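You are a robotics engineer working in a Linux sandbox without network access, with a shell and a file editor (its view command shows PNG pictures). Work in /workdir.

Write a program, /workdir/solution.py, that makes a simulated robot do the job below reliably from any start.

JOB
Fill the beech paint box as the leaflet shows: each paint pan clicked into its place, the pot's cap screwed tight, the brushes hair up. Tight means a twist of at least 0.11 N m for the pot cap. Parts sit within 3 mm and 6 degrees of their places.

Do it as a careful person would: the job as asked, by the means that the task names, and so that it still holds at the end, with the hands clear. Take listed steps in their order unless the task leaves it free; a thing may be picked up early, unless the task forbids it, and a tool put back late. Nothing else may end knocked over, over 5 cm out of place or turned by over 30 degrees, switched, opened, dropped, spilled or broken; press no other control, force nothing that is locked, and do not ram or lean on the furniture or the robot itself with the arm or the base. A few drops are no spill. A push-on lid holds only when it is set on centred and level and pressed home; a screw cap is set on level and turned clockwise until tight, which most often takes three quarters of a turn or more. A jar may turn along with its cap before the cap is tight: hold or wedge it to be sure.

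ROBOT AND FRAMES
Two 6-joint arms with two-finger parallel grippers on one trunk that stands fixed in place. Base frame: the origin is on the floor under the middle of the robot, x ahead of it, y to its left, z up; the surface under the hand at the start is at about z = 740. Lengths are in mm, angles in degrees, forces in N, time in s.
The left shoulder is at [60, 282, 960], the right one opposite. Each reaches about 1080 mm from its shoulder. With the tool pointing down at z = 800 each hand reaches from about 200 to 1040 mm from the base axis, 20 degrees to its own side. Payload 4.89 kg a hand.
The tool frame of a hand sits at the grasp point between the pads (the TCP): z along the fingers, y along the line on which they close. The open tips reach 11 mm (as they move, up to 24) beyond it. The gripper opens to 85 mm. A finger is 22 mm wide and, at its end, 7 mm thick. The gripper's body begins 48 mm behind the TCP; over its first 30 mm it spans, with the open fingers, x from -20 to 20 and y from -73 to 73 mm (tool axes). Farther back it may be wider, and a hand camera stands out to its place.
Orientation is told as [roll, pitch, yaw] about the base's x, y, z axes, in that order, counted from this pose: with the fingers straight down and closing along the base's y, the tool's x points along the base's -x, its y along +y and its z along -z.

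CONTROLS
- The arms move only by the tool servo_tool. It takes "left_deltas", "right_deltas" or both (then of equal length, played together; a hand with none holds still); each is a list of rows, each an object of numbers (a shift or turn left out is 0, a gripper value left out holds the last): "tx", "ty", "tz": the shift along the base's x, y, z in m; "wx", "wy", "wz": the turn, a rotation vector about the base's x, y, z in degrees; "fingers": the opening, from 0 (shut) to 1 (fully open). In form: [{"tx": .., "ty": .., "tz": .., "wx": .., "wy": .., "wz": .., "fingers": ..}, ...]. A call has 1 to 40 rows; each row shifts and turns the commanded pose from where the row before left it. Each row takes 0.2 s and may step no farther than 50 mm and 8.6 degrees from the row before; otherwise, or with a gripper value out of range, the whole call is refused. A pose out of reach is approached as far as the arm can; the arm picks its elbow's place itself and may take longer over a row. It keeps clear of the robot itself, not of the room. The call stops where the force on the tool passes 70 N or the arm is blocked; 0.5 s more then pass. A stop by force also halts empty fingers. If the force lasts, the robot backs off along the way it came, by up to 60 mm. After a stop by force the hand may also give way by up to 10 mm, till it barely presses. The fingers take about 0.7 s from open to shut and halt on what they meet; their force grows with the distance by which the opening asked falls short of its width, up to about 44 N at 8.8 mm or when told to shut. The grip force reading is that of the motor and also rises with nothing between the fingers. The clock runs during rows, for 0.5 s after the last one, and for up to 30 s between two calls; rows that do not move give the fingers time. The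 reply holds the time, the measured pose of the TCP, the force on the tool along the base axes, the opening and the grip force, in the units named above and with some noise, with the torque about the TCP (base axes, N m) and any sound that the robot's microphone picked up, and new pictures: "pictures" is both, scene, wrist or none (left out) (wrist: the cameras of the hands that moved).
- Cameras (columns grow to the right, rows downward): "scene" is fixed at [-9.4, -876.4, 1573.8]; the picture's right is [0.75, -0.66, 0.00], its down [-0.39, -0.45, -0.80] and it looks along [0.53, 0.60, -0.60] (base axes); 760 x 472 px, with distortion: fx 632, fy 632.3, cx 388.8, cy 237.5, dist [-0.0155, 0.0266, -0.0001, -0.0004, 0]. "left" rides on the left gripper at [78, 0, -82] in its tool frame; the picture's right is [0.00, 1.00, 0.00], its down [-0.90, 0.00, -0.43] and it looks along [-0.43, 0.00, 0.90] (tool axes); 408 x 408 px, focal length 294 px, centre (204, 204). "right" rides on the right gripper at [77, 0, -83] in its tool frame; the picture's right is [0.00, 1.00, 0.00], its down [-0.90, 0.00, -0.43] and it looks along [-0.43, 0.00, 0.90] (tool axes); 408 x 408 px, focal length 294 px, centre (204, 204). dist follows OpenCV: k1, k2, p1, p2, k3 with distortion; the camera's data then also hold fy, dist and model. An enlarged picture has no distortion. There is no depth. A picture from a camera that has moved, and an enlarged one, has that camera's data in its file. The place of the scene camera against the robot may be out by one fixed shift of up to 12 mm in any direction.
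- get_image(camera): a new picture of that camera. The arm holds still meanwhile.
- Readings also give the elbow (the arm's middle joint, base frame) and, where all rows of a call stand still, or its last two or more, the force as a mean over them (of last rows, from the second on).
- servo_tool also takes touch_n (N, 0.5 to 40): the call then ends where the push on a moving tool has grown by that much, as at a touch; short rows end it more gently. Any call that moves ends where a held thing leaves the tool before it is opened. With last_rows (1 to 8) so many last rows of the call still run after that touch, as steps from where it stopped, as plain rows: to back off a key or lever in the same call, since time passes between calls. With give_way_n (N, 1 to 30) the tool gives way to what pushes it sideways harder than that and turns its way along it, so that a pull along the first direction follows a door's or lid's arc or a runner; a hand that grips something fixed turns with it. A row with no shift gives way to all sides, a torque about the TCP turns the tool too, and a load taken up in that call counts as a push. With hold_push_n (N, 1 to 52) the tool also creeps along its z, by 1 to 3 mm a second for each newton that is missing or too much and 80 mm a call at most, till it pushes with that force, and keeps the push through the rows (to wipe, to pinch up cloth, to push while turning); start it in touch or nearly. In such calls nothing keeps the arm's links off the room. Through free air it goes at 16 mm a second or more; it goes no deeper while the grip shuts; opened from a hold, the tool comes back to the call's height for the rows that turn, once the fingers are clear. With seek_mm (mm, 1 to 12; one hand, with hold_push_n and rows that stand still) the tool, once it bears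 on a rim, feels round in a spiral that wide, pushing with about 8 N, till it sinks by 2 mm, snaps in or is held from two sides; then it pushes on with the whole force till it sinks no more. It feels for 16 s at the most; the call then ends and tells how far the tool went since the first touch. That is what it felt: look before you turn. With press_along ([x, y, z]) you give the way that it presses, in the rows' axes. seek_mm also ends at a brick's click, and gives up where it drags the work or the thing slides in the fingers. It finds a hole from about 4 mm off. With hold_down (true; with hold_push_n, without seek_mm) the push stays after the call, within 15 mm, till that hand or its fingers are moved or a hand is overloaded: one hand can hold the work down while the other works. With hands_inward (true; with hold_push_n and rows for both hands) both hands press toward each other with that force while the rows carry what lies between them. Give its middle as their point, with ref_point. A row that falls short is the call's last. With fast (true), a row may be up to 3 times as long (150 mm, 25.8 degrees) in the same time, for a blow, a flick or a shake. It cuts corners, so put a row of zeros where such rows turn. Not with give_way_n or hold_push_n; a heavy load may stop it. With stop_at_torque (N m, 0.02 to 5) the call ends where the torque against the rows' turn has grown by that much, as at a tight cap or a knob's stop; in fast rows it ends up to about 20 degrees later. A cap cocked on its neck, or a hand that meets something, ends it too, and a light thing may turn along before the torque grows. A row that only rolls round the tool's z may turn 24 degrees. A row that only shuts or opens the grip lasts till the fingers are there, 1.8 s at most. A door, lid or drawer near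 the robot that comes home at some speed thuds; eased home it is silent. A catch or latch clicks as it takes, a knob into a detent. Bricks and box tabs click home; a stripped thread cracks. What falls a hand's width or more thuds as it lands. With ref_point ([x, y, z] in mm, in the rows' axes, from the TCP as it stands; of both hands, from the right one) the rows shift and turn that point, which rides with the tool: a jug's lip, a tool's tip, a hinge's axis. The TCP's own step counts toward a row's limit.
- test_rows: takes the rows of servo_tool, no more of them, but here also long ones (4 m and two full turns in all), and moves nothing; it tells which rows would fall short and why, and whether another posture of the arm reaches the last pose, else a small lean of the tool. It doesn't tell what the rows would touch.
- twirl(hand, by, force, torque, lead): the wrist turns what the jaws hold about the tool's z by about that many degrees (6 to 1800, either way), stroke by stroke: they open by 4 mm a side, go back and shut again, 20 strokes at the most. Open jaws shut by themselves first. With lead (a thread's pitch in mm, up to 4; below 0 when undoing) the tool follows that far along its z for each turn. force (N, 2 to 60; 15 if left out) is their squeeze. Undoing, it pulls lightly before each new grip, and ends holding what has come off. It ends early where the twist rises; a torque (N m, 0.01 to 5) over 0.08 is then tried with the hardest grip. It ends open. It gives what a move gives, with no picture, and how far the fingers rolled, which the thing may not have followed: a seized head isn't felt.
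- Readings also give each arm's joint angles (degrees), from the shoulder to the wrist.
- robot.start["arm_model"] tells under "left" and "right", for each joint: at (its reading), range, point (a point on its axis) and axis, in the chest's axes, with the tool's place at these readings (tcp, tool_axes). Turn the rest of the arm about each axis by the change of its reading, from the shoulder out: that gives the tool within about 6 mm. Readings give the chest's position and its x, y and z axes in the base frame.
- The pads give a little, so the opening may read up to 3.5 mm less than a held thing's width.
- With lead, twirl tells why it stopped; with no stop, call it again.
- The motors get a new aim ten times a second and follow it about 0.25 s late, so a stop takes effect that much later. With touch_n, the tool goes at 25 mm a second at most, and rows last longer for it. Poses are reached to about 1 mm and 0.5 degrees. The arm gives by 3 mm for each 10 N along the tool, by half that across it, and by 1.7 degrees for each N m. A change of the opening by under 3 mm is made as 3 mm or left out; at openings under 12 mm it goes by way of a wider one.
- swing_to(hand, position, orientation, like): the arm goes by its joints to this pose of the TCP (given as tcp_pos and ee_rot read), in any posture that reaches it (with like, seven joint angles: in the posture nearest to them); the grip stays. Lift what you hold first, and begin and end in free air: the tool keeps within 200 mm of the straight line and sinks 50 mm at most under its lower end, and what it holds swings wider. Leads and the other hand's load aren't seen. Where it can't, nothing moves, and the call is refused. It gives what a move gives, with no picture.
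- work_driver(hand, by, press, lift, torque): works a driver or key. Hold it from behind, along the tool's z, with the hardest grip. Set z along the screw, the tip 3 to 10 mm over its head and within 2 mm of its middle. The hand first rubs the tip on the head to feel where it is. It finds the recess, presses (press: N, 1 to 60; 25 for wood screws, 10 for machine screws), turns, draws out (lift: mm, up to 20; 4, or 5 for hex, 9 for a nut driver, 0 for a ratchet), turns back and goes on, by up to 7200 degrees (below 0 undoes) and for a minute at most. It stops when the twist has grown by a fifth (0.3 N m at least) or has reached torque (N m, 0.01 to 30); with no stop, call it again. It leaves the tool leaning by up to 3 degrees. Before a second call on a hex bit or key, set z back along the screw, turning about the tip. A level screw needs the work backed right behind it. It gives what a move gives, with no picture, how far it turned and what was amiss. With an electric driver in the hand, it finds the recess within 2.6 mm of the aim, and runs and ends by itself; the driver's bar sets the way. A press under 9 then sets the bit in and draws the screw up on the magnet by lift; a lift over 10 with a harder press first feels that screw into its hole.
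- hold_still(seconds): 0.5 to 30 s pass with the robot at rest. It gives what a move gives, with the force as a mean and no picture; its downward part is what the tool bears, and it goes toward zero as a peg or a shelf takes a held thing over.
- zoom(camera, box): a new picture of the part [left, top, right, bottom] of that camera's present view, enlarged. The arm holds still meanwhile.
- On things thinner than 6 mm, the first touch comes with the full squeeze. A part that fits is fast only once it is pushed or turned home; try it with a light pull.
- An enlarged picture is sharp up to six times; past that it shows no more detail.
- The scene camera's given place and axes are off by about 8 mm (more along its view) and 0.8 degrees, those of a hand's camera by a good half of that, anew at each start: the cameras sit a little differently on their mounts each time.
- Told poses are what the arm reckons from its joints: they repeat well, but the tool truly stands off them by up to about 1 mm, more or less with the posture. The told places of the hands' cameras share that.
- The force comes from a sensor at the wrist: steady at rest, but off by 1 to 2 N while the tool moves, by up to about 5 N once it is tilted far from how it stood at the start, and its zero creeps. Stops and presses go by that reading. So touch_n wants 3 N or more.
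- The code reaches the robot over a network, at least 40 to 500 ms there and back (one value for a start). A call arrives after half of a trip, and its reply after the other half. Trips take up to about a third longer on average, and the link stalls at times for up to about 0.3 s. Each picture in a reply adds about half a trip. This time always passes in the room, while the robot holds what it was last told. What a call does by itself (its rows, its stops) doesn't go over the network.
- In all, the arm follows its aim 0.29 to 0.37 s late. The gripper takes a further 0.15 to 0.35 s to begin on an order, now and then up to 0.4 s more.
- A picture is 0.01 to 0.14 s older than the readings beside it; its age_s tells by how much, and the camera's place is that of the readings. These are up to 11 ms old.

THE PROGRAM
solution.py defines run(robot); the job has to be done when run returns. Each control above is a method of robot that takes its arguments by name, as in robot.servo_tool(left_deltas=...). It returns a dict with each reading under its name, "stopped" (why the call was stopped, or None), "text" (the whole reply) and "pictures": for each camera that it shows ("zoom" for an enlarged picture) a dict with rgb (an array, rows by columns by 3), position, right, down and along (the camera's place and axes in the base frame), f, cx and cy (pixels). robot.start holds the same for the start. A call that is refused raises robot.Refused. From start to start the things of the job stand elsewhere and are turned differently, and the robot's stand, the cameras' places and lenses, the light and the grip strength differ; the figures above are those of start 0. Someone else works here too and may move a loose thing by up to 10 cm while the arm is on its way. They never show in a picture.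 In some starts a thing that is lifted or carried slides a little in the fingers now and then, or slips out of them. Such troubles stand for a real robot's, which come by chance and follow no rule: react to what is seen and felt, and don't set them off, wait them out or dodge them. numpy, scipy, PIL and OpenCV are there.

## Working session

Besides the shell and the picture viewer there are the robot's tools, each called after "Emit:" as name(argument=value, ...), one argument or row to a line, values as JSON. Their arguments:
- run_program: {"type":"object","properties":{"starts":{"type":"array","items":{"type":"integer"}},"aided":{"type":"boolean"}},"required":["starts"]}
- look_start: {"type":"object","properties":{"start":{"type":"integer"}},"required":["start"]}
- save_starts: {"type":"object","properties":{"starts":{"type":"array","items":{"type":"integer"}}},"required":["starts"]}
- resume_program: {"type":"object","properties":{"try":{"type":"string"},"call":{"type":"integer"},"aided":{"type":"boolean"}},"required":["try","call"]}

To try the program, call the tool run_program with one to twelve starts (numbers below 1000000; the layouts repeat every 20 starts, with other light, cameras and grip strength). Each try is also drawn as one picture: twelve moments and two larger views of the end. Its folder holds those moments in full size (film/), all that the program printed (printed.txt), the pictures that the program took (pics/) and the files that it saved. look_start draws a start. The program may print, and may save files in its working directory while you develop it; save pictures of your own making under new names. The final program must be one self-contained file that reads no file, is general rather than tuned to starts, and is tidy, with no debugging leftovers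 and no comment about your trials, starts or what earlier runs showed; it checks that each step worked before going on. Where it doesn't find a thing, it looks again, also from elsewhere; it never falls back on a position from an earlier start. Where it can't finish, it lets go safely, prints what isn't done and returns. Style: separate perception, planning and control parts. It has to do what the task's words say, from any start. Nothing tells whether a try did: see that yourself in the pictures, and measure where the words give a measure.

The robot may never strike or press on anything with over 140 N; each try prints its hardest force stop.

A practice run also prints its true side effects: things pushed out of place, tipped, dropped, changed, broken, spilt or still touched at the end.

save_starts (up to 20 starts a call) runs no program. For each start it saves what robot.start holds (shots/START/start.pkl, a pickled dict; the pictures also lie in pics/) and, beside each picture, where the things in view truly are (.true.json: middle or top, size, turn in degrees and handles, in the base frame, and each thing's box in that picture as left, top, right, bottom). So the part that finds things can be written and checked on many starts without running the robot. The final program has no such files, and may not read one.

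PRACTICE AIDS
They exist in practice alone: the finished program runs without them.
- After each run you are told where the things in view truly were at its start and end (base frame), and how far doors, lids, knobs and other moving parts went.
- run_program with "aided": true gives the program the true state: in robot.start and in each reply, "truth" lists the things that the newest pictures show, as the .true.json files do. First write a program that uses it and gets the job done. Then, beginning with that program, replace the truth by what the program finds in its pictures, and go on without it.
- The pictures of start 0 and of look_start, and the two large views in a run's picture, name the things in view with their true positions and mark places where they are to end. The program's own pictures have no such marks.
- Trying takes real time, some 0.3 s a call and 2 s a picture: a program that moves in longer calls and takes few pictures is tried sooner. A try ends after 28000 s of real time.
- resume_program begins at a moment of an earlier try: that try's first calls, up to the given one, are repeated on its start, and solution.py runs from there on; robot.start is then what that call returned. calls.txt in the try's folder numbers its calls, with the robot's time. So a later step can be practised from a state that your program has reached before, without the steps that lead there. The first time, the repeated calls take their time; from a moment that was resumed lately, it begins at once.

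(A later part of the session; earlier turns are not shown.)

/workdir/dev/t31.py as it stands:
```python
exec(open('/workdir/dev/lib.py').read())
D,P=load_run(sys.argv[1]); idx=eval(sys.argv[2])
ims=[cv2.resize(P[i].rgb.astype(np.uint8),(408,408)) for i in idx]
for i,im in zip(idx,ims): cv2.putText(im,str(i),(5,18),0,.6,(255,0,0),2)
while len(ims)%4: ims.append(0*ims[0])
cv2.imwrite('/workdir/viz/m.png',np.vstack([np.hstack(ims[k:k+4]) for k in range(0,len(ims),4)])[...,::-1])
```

```bash
cd /workdir; grep -E "DROP|TROUBLE|locate|true|plan |slip|drag|at_home.* -?[0-9] \[|righting" runs/021_start4/log.txt | cut -c1-170 | awk '/DROP|TROUBLE/{n=9} n>0{print; n--}' | head -150
```

```text
[239s p89] DROP red pan 70 [471.02 211.65 855.4 ]
[239s p89] TROUBLE red pan it was let fall for practice
[251s p95] locate red pan evidence 94 [401.67 156.82 751.09] up [ 1.   -0.   -0.07]
[274s p98] locate red pan evidence 147 [400.86 157.   750.45] up [1.   0.   0.02]
[274s p98]    true [400.0, 158.0, 749.0] tilt 90 in box [-96. 121.   9.] 
[274s p98]    true [400.0, 158.0, 749.0] tilt 90 in box [-96. 121.   9.] 
[274s p98] plan red pan left False [  23.63    0.     23.77   -0.   -117.     -0.  ] 30 [380.  210.  745.3]
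[284s p99] TROUBLE red pan it is not where it was
[298s p105] locate red pan evidence 160 [400.92 156.97 750.43] up [1.   0.01 0.01]
[321s p108] locate red pan evidence 144 [400.93 156.89 750.17] up [1.   0.01 0.01]
[321s p108]    true [400.0, 158.0, 749.0] tilt 90 in box [-96. 121.   9.] 
[321s p108]    true [400.0, 158.0, 749.0] tilt 90 in box [-96. 121.   9.] 
[321s p108] plan red pan left False [ 16.98   0.     5.    69.28 -69.28 -69.28] 10 [380.  210.  749.8]
[351s p110] plan red pan left False [ 17.27   0.    27.93 166.3    0.   -68.88] 30 [380.  210.  745.3]
[376s p112] plan red pan left True [  0.    0.   28.4 180.   -0.    0. ] 30 [407.67  40.64 766.4 ]
[400s p119] plan pink pan left True [  0.    0.   28.4 180.   -0.    0. ] 30 [429.17  34.55 767.01]
[418s p121] DROP pink pan 36 [547.27 136.94 840.4 ]
[418s p121] TROUBLE pink pan it was let fall for practice
[430s p127] locate pink pan evidence 95 [497.19 163.5  746.19] up [ 0.03 -0.   -1.  ]
[453s p130] locate pink pan evidence 156 [497.21 163.58 745.68] up [ 0.03  0.   -1.  ]
[453s p130] plan pink pan left False [  18.94    0.    -16.77   68.88   -0.   -166.3 ] 30 [650.   90.  749.8]
[483s p132] plan pink pan left False [ 17.27   0.    27.93 166.3    0.   -68.88] 30 [650.   90.  745.3]
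[506s p134] plan pink pan left True [  0.    0.   28.4 180.   -0.    0. ] 30 [429.5   34.07 766.4 ]
[537s p145] plan purple pan left True [  0.    0.   28.4   0.  180.    0. ] 30 [450.84  28.03 766.8 ]
[572s p156] plan blue pan left True [  0.    0.   28.4   0.  180.    0. ] 30 [472.45  21.85 766.92]
[597s p163] plan teal pan left True [  0.    0.   28.4   0.  180.    0. ] 30 [347.59   0.58 766.71]
[617s p165] DROP teal pan 95 [513.66  -2.25 855.4 ]
[617s p165] TROUBLE teal pan it was let fall for practice
[629s p171] locate teal pan evidence 146 [510.87  23.74 766.26] up [ 0.04  0.01 -1.  ]
[650s p174] locate teal pan evidence 156 [510.59  23.61 766.18] up [-0. -0. -1.]
[650s p174] plan teal pan left False [  18.94    0.    -16.77   68.88   -0.   -166.3 ] 30 [530.  150.  749.8]
[669s p176] slip [514.0, 110.1, 825.8] [-12.2, -10.2, 12.6] F [-0.7, -0.2, 0.2] M [0.03, -0.06, 0.02] gap 0.0 28.7 | stopped in row 9 (left hand): the held thing left the
[669s p176] TROUBLE teal pan it slipped out of the fingers
[682s p182] locate teal pan evidence 79 [508.68 184.32 745.82] up [ 0.01  0.02 -1.  ]
[705s p185] locate teal pan evidence 106 [508.72 184.06 746.57] up [-0. -0. -1.]
[705s p185] plan teal pan left False [ 18.94   0.   -16.77  -0.   -45.     0.  ] 30 [530.  150.  749.8]
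[734s p187] plan teal pan left False [ 17.27   0.    27.93 166.3    0.   -68.88] 30 [530.  150.  745.3]
[760s p189] plan teal pan left True [  0.    0.   28.4 180.   -0.    0. ] 30 [348.1    0.45 766.4 ]
[785s p196] plan green pan left True [  0.    0.   28.4   0.  180.    0. ] 30 [369.76  -5.61 766.63]
[804s p198] DROP green pan 98 [410.79  89.13 855.4 ]
[804s p198] TROUBLE green pan it was let fall for practice
[816s p204] locate green pan evidence 170 [401.89  89.8  791.86] up [ 0.    0.01 -1.  ]
[839s p207] locate green pan evidence 176 [401.87  89.96 792.43] up [ 0.01  0.   -1.  ]
[839s p207] plan green pan left False [  18.94    0.    -16.77   68.88   -0.   -166.3 ] 30 [530.  150.  749.8]
[869s p209] plan green pan left False [ 17.27   0.    27.93 166.3    0.   -68.88] 30 [530.  150.  745.3]
[873s p210] plan green pan left False [ 17.27   0.    27.93 166.3    0.   -68.88] 30 [530.  150.  745.3]
[894s p212] plan green pan left True [  0.    0.   28.4 180.   -0.    0. ] 30 [369.55  -6.09 766.4 ]
[919s p219] plan beige pan left False [  0.     0.    26.33 127.28 127.28   0.  ] 19 [650.   90.  745.3]
[941s p221] plan beige pan left True [  0.    0.   28.4   0.  180.    0. ] 30 [391.34 -12.17 766.65]
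[959s p223] DROP beige pan 66 [538.81  47.3  864.4 ]
[959s p223] TROUBLE beige pan it was let fall for practice
[972s p229] locate beige pan evidence 138 [543.95  20.23 760.89] up [-0.23  0.3   0.93]
[994s p232] locate beige pan evidence 222 [543.86  19.89 760.7 ] up [-0.25  0.32  0.91]
[994s p232]    true [543.0, 21.0, 759.0] tilt 24 in box [80. 30. 19.] 
[994s p232]    true [543.0, 21.0, 759.0] tilt 24 in box [80. 30. 19.] 
[994s p232] plan beige pan left False [  0.    15.14  33.48 111.63 111.63 -27.83] 19 [530.  150.  745.3]
[1022s p234] plan beige pan left True [  0.    0.   28.4 180.   -0.    0. ] 30 [391.61 -12.36 766.4 ]
[1050s p243] plan brown pan left True [  0.    0.   28.4 180.   -0.    0. ] 30 [412.94 -18.27 766.87]
[1080s p250] plan grey pan left True [  0.    0.   28.4   0.  180.    0. ] 30 [434.86 -24.68 766.76]
[1140s p262] DROP black pan 97 [480.99  51.25 861.4 ]
[1140s p262] TROUBLE black pan it was let fall for practice
[1153s p268] locate black pan evidence 136 [462.73  84.36 765.97] up [ 0.    0.02 -1.  ]
[1173s p271] locate black pan evidence 183 [462.91  84.33 765.84] up [-0.01  0.   -1.  ]
[1173s p271] plan black pan left False [  0.    0.  -15.9   0.    0.    0. ] 30 [530.  150.  745.3]
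[1206s p273] plan black pan left False [ 18.94   0.   -16.77  -0.   -45.     0.  ] 30 [530.  150.  749.8]
[1230s p275] plan black pan left False [  17.27    0.     27.93   -0.   -135.     -0.  ] 30 [530.  150.  745.3]
[1255s p277] plan black pan left True [  0.    0.   28.4 180.   -0.    0. ] 30 [456.85 -31.53 766.4 ]
[1284s p284] plan eraser right True [  0.     0.    30.76 180.    -0.     0.  ] 18 [469.96  72.28 763.99]
[1306s p286] DROP eraser 32 [ 508.73 -243.17  840.4 ]
[1306s p286] TROUBLE eraser it was let fall for practice
[1318s p292] locate eraser evidence 73 [ 496.32 -216.79  747.81] up [-0.   -0.02  1.  ]
[1335s p295] locate eraser evidence 147 [ 496.28 -216.69  747.98] up [0.01 0.   1.  ]
[1335s p295]    true [495.0, -216.0, 748.0] tilt 0 in box [ 102. -211.    8.] 
[1335s p295]    true [495.0, -216.0, 748.0] tilt 0 in box [ 102. -211.    8.] 
[1335s p295] plan eraser right False [  -0.     -0.     45.9  -166.99  -67.18   -0.  ] 0 [ 465.97 -199.19  747.98]
[1356s p296] drag from [495.9, -216.9, 780.2] [0.1, 0.1, -30.4] F [0.0, 0.7, 2.4] M [-0.02, -0.06, -0.03] gap 0.0 26.1 | stopped in row 13 (right hand): the force on the 
[1358s p296] drag to [465.1, -199.5, 780.4] [0.1, 0.2, -30.5] F [-0.7, -0.1, 3.8] M [-0.02, -0.01, -0.05] gap 0.0 20.4 |  
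[1369s p299] locate eraser evidence 110 [ 499.61 -216.78  747.63] up [-0.    0.03  1.  ]
[1783s p362] DROP dish 9 [501.29 -74.43 840.4 ]
[1783s p362] TROUBLE dish it was let fall for practice
[1795s p368] locate dish evidence 390 [500.13 -71.89 769.17] up [ 0.01 -0.    1.  ]
[1813s p371] locate dish evidence 367 [499.73 -71.97 768.79] up [ 0. -0.  1.]
[1813s p371]    true [499.0, -71.0, 768.0] tilt 0 in box [ 64. -71.  28.] 
[1813s p371]    true [499.0, -71.0, 768.0] tilt 0 in box [ 64. -71.  28.] 
[1813s p371] plan dish right True [  0.     0.    28.05 155.88 -90.     0.  ] 48 [527.53 -42.87 763.9 ]
[1840s p378] plan pot right True [  0.     0.    36.89   0.   180.     0.  ] 36 [547.39  24.99 770.83]
[1858s p380] DROP pot 70 [497.53 -77.24 855.4 ]
[1858s p380] TROUBLE pot it was let fall for practice
[1870s p386] locate pot evidence 144 [ 490.51 -157.29  758.29] up [ 1.   -0.01 -0.03]
[1891s p389] locate pot evidence 128 [ 490.8  -156.99  758.21] up [ 1.  0. -0.]
[1891s p389]    true [490.0, -156.0, 758.0] tilt 90 in box [  80. -155.   18.] 
[1891s p389]    true [490.0, -156.0, 758.0] tilt 90 in box [  80. -155.   18.] 
[1891s p389] plan pot right False [ 13.9    0.    22.    69.28 -69.28 -69.28] 44 [ 440.  -150.   758.4]
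[1920s p391] plan pot right False [ 14.77   0.    28.28 166.3    0.   -68.88] 36 [ 440.  -150.   762.4]
[1944s p393] plan pot right True [  0.     0.    36.89 180.    -0.     0.  ] 36 [547.35  24.47 770.4 ]
[1968s p400] plan cap right True [  0.     0.    28.6  127.28 127.28   0.  ] 34 [547.48  24.52 791.16]
[1988s p402] DROP cap 69 [ 553.8  -117.08  865.9 ]
[1988s p402] TROUBLE cap it was let fall for practice
[2001s p408] locate cap evidence 198 [ 621.54 -184.32  747.73] up [ 0.04 -0.03  1.  ]
[2020s p411] locate cap evidence 131 [ 621.45 -183.88  748.36] up [0.05 0.02 1.  ]
[2020s p411] plan cap right True [  0.    0.   28.6   0.  180.    0. ] 34 [548.73  24.29 790.4 ]
[2125s p429] TROUBLE cap it does not go in
[2139s p432] plan cap right True [  0.    0.   28.6   0.  180.    0. ] 34 [548.16  24.04 790.4 ]
[2532s p438] TROUBLE cap it does not get tight
[2547s p441] plan cap right False [   0.      0.     25.31   46.59 -173.87   -0.  ] 34 [650.  -30.  747.4]
[2574s p443] plan cap right True [   0.      0.     28.61   46.59 -173.87   -0.  ] 34 [548.44  23.96 790.4 ]
[2899s p455] TROUBLE cap the fingers did not get hold of it
[2957s p480] locate red brush evidence 207 [ 524.8  -233.21  756.59] up [ 0.72 -0.69 -0.01]
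[2957s p480]    true [524.0, -232.0, 756.0] tilt 90 in box [ 134. -218.   16.] 
[2968s p483] locate green brush evidence 203 [ 573.35 -233.24  756.27] up [ 1.   -0.09 -0.  ]
[2968s p483]    true [573.0, -232.0, 756.0] tilt 90 in box [ 181. -204.   16.] 
[2982s p486] locate cap evidence 0 [579.71   3.65 777.59] up [ 0.67  0.74 -0.09]
[2993s p489] locate cap evidence 157 [579.67   4.19 777.59] up [1.   0.04 0.06]
[3008s p492] locate cap evidence 54 [580.42   4.59 777.28] up [ 1.    0.01 -0.04]
[3008s p492] plan cap right False [ 10.83   0.    26.31 166.3    0.   -68.88] 34 [650.  -30.  747.4]
[3018s p493] TROUBLE cap it is not where it was
[3036s p499] locate cap evidence 169 [579.34   3.73 778.5 ] up [ 0.88 -0.47  0.05]
[3051s p502] locate cap evidence 190 [579.42   3.86 779.07] up [1.   0.03 0.05]
[3051s p502] plan cap left False [ 15.1   0.    7.   -0.  -90.   -0. ] 34 [650.  -30.  757.5]
[3096s p504] plan cap left False [ 10.83   0.    26.31 166.3    0.   -68.88] 34 [650.  -30.  747.4]
[3124s p506] plan cap left True [  0.    0.   28.6 180.   -0.    0. ] 34 [547.94  24.84 790.4 ]
[3236s p513] TROUBLE cap it does not sit in its place
[3249s p519] locate cap evidence 158 [548.35  27.83 791.6 ] up [-0.02  0.04  1.  ]
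[3249s p519] plan red brush right True [  17.2     0.     60.76   -0.   -117.     -0.  ] 9 [375.76 101.61 829.9 ]
[3277s p521] DROP red brush 2 [393.11 102.14 840.4 ]
[3277s p521] TROUBLE red brush it was let fall for practice
[3294s p527] locate red brush evidence 0 [395.29  76.91 792.34] up [ 1.    0.07 -0.  ]
[3294s p527]    true [413.0, 146.0, 771.0] tilt 64 in box [-80. 111.  31.] lost
[3306s p530] locate red brush evidence 235 [413.37 145.18 771.61] up [0.79 0.42 0.44]
[3329s p533] locate red brush evidence 21 [413.43 149.78 765.96] up [0.81 0.44 0.38]
[3329s p533]    true [413.0, 146.0, 771.0] tilt 64 in box [-80. 111.  31.] lost
[3329s p533]    true [413.0, 146.0, 771.0] tilt 64 in box [-80. 111.  31.] lost
[3366s p541] locate red brush evidence 195 [412.67 144.68 771.72] up [ 0.89 -0.01  0.46]
[3382s p544] locate red brush evidence 69 [411.86 139.14 774.95] up [0.81 0.38 0.44]
[3459s p562] DROP green brush 11 [489.66 -34.93 840.4 ]
[3459s p562] TROUBLE green brush it was let fall for practice
[3472s p568] locate green brush evidence 271 [488.58 -43.83 768.35] up [ 0.92  0.37 -0.14]
[3491s p571] locate green brush evidence 219 [488.5  -43.75 768.43] up [ 0.84 -0.53 -0.14]
[3491s p571]    true [487.0, -43.0, 768.0] tilt 98 in box [ 42. -51.  28.] 
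[3491s p571]    true [487.0, -43.0, 768.0] tilt 98 in box [ 42. -51.  28.] 
[3491s p571] plan green brush right False [ 23.98   0.    13.24   0.   -55.    -0.  ] 9 [ 410.   -180.    744.75]
[3515s p573] plan green brush right True [  24.2     0.     64.33   -0.   -117.     -0.  ] 9 [418.4   91.13 828.5 ]
```

```bash
cd /workdir; awk '/DROP eraser/{f=1} /checkpoint.*dish/{f=0} f' runs/021_start4/log.txt | grep -E "plan |drag to|true" | uniq | cut -c1-130 | head -40; echo; awk '/DROP cap/{f=1} /TROUBLE cap it does not get/{f=0} f' runs/021_start4/log.txt | grep -E "judge|locate|lying|grip|touch|firmer|sought|stroke" | cut -c1-140 | head -50
```

```text
[1335s p295]    true [495.0, -216.0, 748.0] tilt 0 in box [ 102. -211.    8.] 
[1335s p295] plan eraser right False [  -0.     -0.     45.9  -166.99  -67.18   -0.  ] 0 [ 465.97 -199.19  747.98]
[1358s p296] drag to [465.1, -199.5, 780.4] [0.1, 0.2, -30.5] F [-0.7, -0.1, 3.8] M [-0.02, -0.01, -0.05] gap 0.0 20.4 |  
[1387s p302]    true [499.0, -216.0, 748.0] tilt 0 in box [ 106. -210.    8.] 
[1387s p302] plan eraser right False [  0.     0.    45.9  179.29 -15.97   0.  ] 0 [ 465.62 -207.65  748.5 ]
[1411s p303] drag to [464.4, -207.4, 776.2] [-0.2, 0.1, -89.8] F [0.4, 0.3, 0.0] M [0.01, 0.02, -0.02] gap 0.0 28.4 |  
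[1439s p309]    true [498.0, -216.0, 748.0] tilt 0 in box [ 105. -210.    8.] 
[1439s p309] plan eraser right False [  -0.     -0.     45.9  -168.98   62.02   -0.  ] 0 [ 465.05 -207.22  748.33]
[1462s p310] drag to [464.4, -207.4, 779.3] [-0.1, -0.1, -120.2] F [0.3, 0.4, -0.4] M [-0.04, 0.06, -0.04] gap 0.0 28.9 |  
[1486s p316]    true [497.0, -215.0, 748.0] tilt 0 in box [ 104. -209.    8.] 
[1486s p316] plan eraser right False [ -0.    -0.    45.9   97.08 151.58   0.  ] 0 [ 463.91 -206.28  748.58]
[1508s p317] drag to [462.7, -205.3, 777.1] [-0.2, -0.3, 30.0] F [0.2, 0.6, -0.1] M [-0.04, 0.03, -0.03] gap 0.0 28.7 |  
[1533s p323]    true [497.0, -215.0, 748.0] tilt 0 in box [ 104. -209.    8.] 
[1533s p323] plan eraser right False [ -0.    -0.    45.9  -38.56 175.82   0.  ] 0 [ 463.8  -206.58  748.3 ]
[1554s p324] drag to [463.7, -205.6, 776.5] [0.3, 0.1, 119.8] F [0.5, 0.4, -0.4] M [-0.03, 0.05, -0.02] gap 0.0 18.7 |  
[1576s p330]    true [497.0, -215.0, 748.0] tilt 0 in box [ 104. -209.    8.] 
[1576s p330] plan eraser right False [ -0.    -0.    45.9  -38.61 175.81   0.  ] 0 [ 463.89 -206.33  747.43]
[1597s p331] drag to [463.1, -205.5, 776.3] [0.1, -0.4, 119.7] F [0.2, 0.5, -0.3] M [-0.04, 0.03, -0.01] gap 0.0 29.6 |  
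[1620s p337]    true [497.0, -214.0, 748.0] tilt 0 in box [ 103. -208.    8.] 
[1620s p337] plan eraser right False [ -0.    -0.    45.9  -38.67 175.8    0.  ] 0 [ 463.88 -206.16  747.61]
[1640s p338] drag to [462.9, -206.2, 776.8] [-0.1, -0.1, 120.3] F [0.4, 0.1, 0.0] M [0.02, 0.02, -0.01] gap 0.0 26.1 |  
[1666s p344]    true [497.0, -212.0, 748.0] tilt 0 in box [ 103. -206.    8.] 
[1666s p344] plan eraser right False [ -0.    -0.    45.9    7.63 179.84   0.  ] 0 [ 464.55 -203.68  747.62]
[1688s p345] drag to [464.9, -203.1, 778.6] [0.2, -0.3, 90.0] F [0.6, 0.7, 0.1] M [-0.06, 0.08, -0.03] gap 0.0 20.5 |  
[1714s p351]    true [488.0, -208.0, 748.0] tilt 0 in box [  93. -205.    8.] 
[1714s p351] plan eraser right False [  0.     0.    24.35 127.28 127.28   0.  ] 42 [650.  -60.  748.4]
[1741s p353] plan eraser right True [  0.     0.    30.76   0.   180.     0.  ] 18 [470.95  72.33 763.4 ]

[2001s p408]   judge cap 193 support [0.83 0.68 0.89] length 643 [ 621.61 -184.31  747.65] up [ 0.03 -0.03  1.  ]
[2001s p408]   judge cap 161 support [0.69 0.74 0.73] length 740 [ 621.73 -184.44  746.37] up [ 0.01 -0.   -1.  ]
[2001s p408]   judge cap 4 support [0.27 0.54 0.72] length 214 [460.06 -31.47 776.94] up [ 0.87  0.48 -0.12]
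[2001s p408]   judge cap 198 support [0.88 0.66 0.88] length 643 [ 621.54 -184.32  747.73] up [ 0.04 -0.03  1.  ]
[2001s p408]   judge cap 164 support [0.7  0.75 0.72] length 741 [ 621.71 -184.42  746.4 ] up [ 0.01 -0.   -1.  ]
[2001s p408] locate cap evidence 198 [ 621.54 -184.32  747.73] up [ 0.04 -0.03  1.  ]
[2020s p411]   judge cap 131 support [0.71 0.61 0.79] length 641 [ 621.45 -183.88  748.36] up [0.05 0.02 1.  ]
[2020s p411]   judge cap 72 support [0.61 0.6  0.58] length 741 [ 621.89 -183.88  746.23] up [ 0.    0.01 -1.  ]
[2020s p411]   judge cap 127 support [0.72 0.62 0.75] length 641 [ 621.46 -183.83  748.33] up [0.06 0.   1.  ]
[2020s p411]   judge cap 89 support [0.67 0.53 0.67] length 739 [ 621.49 -183.74  746.8 ] up [-0.01 -0.01 -1.  ]
[2020s p411] locate cap evidence 131 [ 621.45 -183.88  748.36] up [0.05 0.02 1.  ]
[2027s p412] lying cap 0.59 [ 0.59 -0.04  0.51  0.01  0.01  3.93]
[2034s p412] gripped [621.9, -183.2, 770.5] [-0.1, -0.2, 24.1] F [0.4, 0.5, 0.6] M [-0.02, 0.04, -0.02] gap 33.9 36.3 |  
[2034s p413] grip 0.5 203 [0.15 0.   0.   0.   0.   0.  ] [  -0.11   -0.59   29.3    -0.   -179.81    0.  ]
[2050s p421] touch at 9.5 [0.31 0.88] [547.4, 26.2, 822.5] [0.3, -0.3, 23.2] F [-0.1, 0.5, 0.3] M [-0.04, -0.03, -0.03] gap 33.9 36.6 | stop
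[2051s p421] firmer 9.5 [547.5, 26.2, 822.5] [0.3, -0.3, 23.2] F [-0.3, 0.7, 0.8] M [-0.04, -0.05, -0.02] gap 33.9 36.4 | stopped in row 3 (
[2069s p421] sought 9.4 [546.3, 24.8, 822.4] [0.0, -0.4, 22.1] F [2.3, -0.4, 8.4] M [-0.06, -0.05, -0.02] gap 33.9 36.0 |  
[2080s p427] touch at 9.1 [-0.32  0.33] [546.9, 25.5, 822.3] [0.0, -0.4, 23.0] F [-0.2, 0.7, 0.7] M [-0.08, -0.01, 0.01] gap 33.9 35.5 | sto
[2082s p427] firmer 9.1 [546.9, 25.6, 822.3] [0.0, -0.4, 23.0] F [0.1, 0.7, 0.5] M [-0.07, -0.01, 0.0] gap 33.9 35.9 | stopped in row 3 (rig
[2099s p427] sought 9.0 [546.1, 24.3, 822.2] [0.0, -0.5, 22.2] F [1.9, -1.0, 8.5] M [-0.11, -0.05, -0.04] gap 33.9 35.2 |  
[2105s p429] touch at 9.5 [0.55 0.1 ] [547.7, 25.4, 822.4] [0.1, -0.4, 23.1] F [-0.3, 0.4, -0.1] M [-0.02, -0.06, -0.01] gap 33.9 35.6 | sto
[2106s p429] firmer 9.5 [547.7, 25.5, 822.4] [0.1, -0.4, 23.1] F [-0.6, 0.2, 0.4] M [0.0, -0.08, -0.01] gap 33.9 36.1 | stopped in row 3 (ri
[2124s p429] sought 9.2 [546.6, 24.2, 822.1] [0.0, -0.5, 22.0] F [1.7, -0.7, 8.4] M [-0.05, -0.08, -0.03] gap 33.9 35.8 |  
[2144s p433] lying cap 0.52 [-0.13 -0.02  0.24  0.02  0.03 -8.17]
[2151s p433] gripped [622.4, -182.9, 769.0] [0.1, 0.1, 15.9] F [-0.3, 0.6, 0.2] M [-0.07, -0.03, -0.02] gap 33.9 36.0 |  
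[2151s p434] grip 0.45 203 [ 0.24 -0.    0.   -0.    0.    0.  ] [  0.05  -0.59  28.6    0.   179.96   0.  ]
[2162s p438] touch at 6.2 [-0.28 -0.06] [547.6, 25.2, 818.6] [0.2, -0.1, 42.9] F [-0.2, 1.1, 0.3] M [-0.08, -0.04, 0.01] gap 33.6 36.2 | sto
[2169s p438] stroke 30 j6 167 h 6.0 [549.0, 25.1, 818.4] [0.0, 0.0, -136.8] F [0.2, 1.0, 5.3] M [-0.02, -0.06, -0.02] gap 33.6 35.4 |  
[2185s p438] regripped [548.0, 25.1, 818.4] [-0.3, -0.3, -160.9] F [0.0, 0.8, 0.0] M [-0.12, -0.03, -0.03] gap 33.6 36.2 |  
[2199s p438] stroke 56 j6 167 h 6.0 [548.8, 25.1, 818.4] [-0.1, 0.1, -136.7] F [0.5, 1.1, 6.1] M [-0.04, -0.07, 0.02] gap 33.6 35.7 |  
[2216s p438] regripped [548.0, 25.2, 818.3] [0.0, -0.3, -160.9] F [-0.1, 0.4, 0.2] M [-0.03, -0.03, -0.03] gap 33.6 35.9 |  
[2230s p438] stroke 56 j6 168 h 5.9 [548.9, 24.8, 818.2] [0.0, 0.1, -136.9] F [1.2, 0.7, 3.6] M [-0.05, -0.01, -0.03] gap 33.6 36.0 |  
[2247s p438] regripped [548.4, 24.6, 817.8] [0.1, -0.2, -160.8] F [0.1, 0.5, 0.2] M [-0.04, 0.01, 0.0] gap 33.9 35.6 |  
[2260s p438] stroke 56 j6 167 h 6.3 [549.8, 25.5, 818.2] [0.1, 0.1, -136.8] F [1.3, 0.8, 6.0] M [-0.11, -0.02, 0.01] gap 33.9 35.6 |  
[2277s p438] regripped [548.4, 25.1, 818.1] [0.1, -0.2, -160.9] F [-0.2, 0.5, 0.0] M [-0.04, -0.03, -0.01] gap 33.9 35.6 |  
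[2291s p438] stroke 56 j6 167 h 6.2 [549.9, 25.2, 818.0] [0.1, 0.0, -136.6] F [0.8, 1.7, 5.8] M [-0.07, 0.0, -0.03] gap 33.9 35.8 |  
[2308s p438] regripped [548.6, 25.5, 818.1] [-0.2, -0.3, -160.9] F [-0.2, 0.7, 0.1] M [-0.07, -0.03, -0.02] gap 33.6 35.6 |  
[2323s p438] stroke 56 j6 167 h 6.2 [550.3, 25.2, 818.1] [-0.1, -0.1, -136.8] F [-0.9, 0.5, 6.4] M [-0.08, 0.14, 0.0] gap 33.6 35.8 |  
[2340s p438] regripped [548.2, 25.8, 818.5] [0.0, -0.2, -161.0] F [0.1, 0.8, -0.2] M [-0.07, 0.03, -0.01] gap 33.6 35.4 |  
[2355s p438] stroke 56 j6 168 h 6.0 [550.1, 24.5, 818.3] [0.1, 0.1, -137.0] F [0.7, 0.3, 6.4] M [-0.08, 0.02, 0.02] gap 33.6 36.1 |  
[2372s p438] regripped [548.4, 25.4, 817.9] [-0.3, -0.3, -160.8] F [0.2, 0.6, 0.1] M [-0.07, 0.02, -0.02] gap 33.6 35.7 |  
[2387s p438] stroke 56 j6 167 h 5.9 [550.1, 24.8, 817.8] [-0.2, 0.0, -136.7] F [0.4, -0.7, 4.0] M [-0.06, 0.07, 0.0] gap 33.6 35.7 |  
[2404s p438] regripped [548.1, 25.6, 817.8] [-0.2, -0.1, -160.9] F [0.6, 0.7, 0.0] M [-0.09, 0.06, -0.04] gap 33.6 35.6 |  
[2422s p438] stroke 56 j6 167 h 6.0 [550.1, 24.3, 817.9] [-0.3, 0.0, -136.5] F [-1.2, -0.5, 6.0] M [-0.01, 0.14, 0.0] gap 33.6 35.7 |  
[2440s p438] regripped [548.6, 25.8, 817.5] [-0.2, 0.0, -160.9] F [0.3, 0.9, -0.1] M [-0.1, 0.04, 0.0] gap 33.6 35.7 |  
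[2453s p438] stroke 56 j6 167 h 5.9 [549.5, 24.3, 817.4] [-0.2, 0.0, -136.5] F [-0.2, -0.7, 6.1] M [-0.03, 0.13, -0.03] gap 33.6 35.6 |  
[2470s p438] regripped [548.6, 26.1, 816.3] [-0.1, -0.1, -160.8] F [0.1, 0.6, -0.2] M [-0.05, 0.03, 0.01] gap 33.9 35.7 |  
[2484s p438] stroke 56 j6 167 h 5.9 [550.4, 24.9, 816.2] [0.2, 0.1, -136.7] F [1.1, 1.7, 5.4] M [-0.14, -0.02, -0.01] gap 33.9 35.9 |  
[2501s p438] regripped [549.1, 25.4, 815.9] [0.0, -0.2, -160.9] F [0.0, 0.7, -0.1] M [-0.09, 0.0, -0.01] gap 33.9 35.9 |  
[2515s p438] stroke 56 j6 167 h 5.9 [550.2, 25.0, 815.9] [-0.2, 0.1, -136.9] F [0.6, 1.8, 6.0] M [-0.05, -0.02, 0.02] gap 33.9 36.3 |  
```

```bash
cd /workdir; python3 dev/t31.py 021_start4 "[289,290,291,293,295,405,406,407,409,410,411,412]"
```

```text
(no output)
```

View /workdir/viz/m.png

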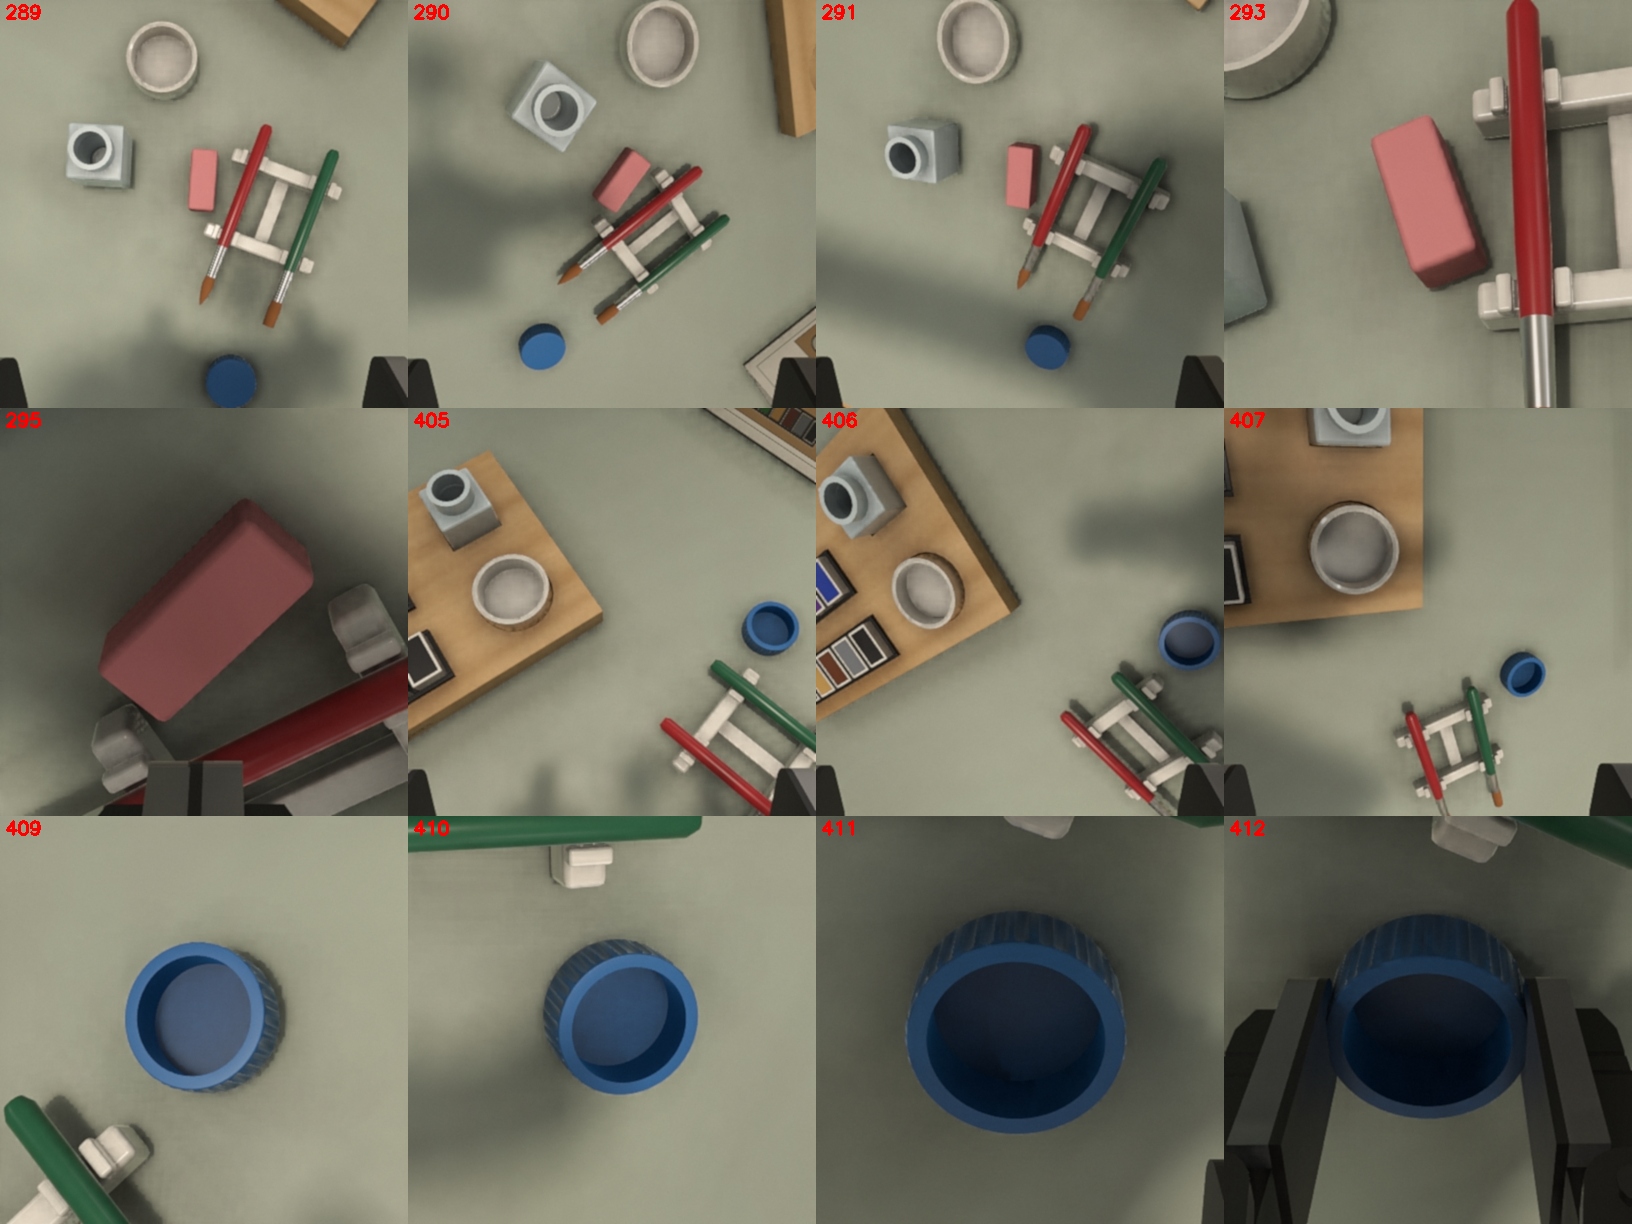

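```bash
cd /workdir; ls; ls dev; wc -l dev/p*.py dev/debug.py dev/exp7.py; cat dev/build.sh
```

```text
__pycache__
dev
dev_bak_014
pics
runs
shots
solution.py
start0
viz
_res.py
base.py
boxfit.pkl
build.sh
cols.pkl
debug.py
e.py
ed.py
exp1.py
exp2.py
exp3.py
exp4.py
exp5.py
exp6.py
exp7.py
eye0.pkl
fitbox.py
kin.py
lib.py
mont.py
old1
ortho.py
p0_geometry.py
p1_shapes.py
p2_perception.py
p3_scene.py
p4_planning.py
p5_control.py
p6_job.py
resume.py
show.py
t1.py
t10.py
t11.py
t12.py
t13.py
t14.py
t15.py
t16.py
t17.py
t18.py
t19.py
t2.py
t20.py
t21.py
t22.py
t23.py
t24.py
t25.py
t26.py
t27.py
t28.py
t29.py
t3.py
t30.py
t31.py
t32.py
t33.py
t4.py
t40.py
t41.py
t42.py
t5.py
t6.py
t7.py
t8.py
t9.py
   245 dev/p0_geometry.py
   220 dev/p1_shapes.py
   323 dev/p2_perception.py
   329 dev/p3_scene.py
   535 dev/p4_planning.py
   389 dev/p5_control.py
   391 dev/p6_job.py
    76 dev/debug.py
    21 dev/exp7.py
  2529 total
#!/bin/bash
# build.sh [extra files...]: concatenates the parts (and extras) into solution.py
cd /workdir; cat dev/p[0-9]_*.py "$@" > solution.py; python3 -m py_compile solution.py && wc -l solution.py
```

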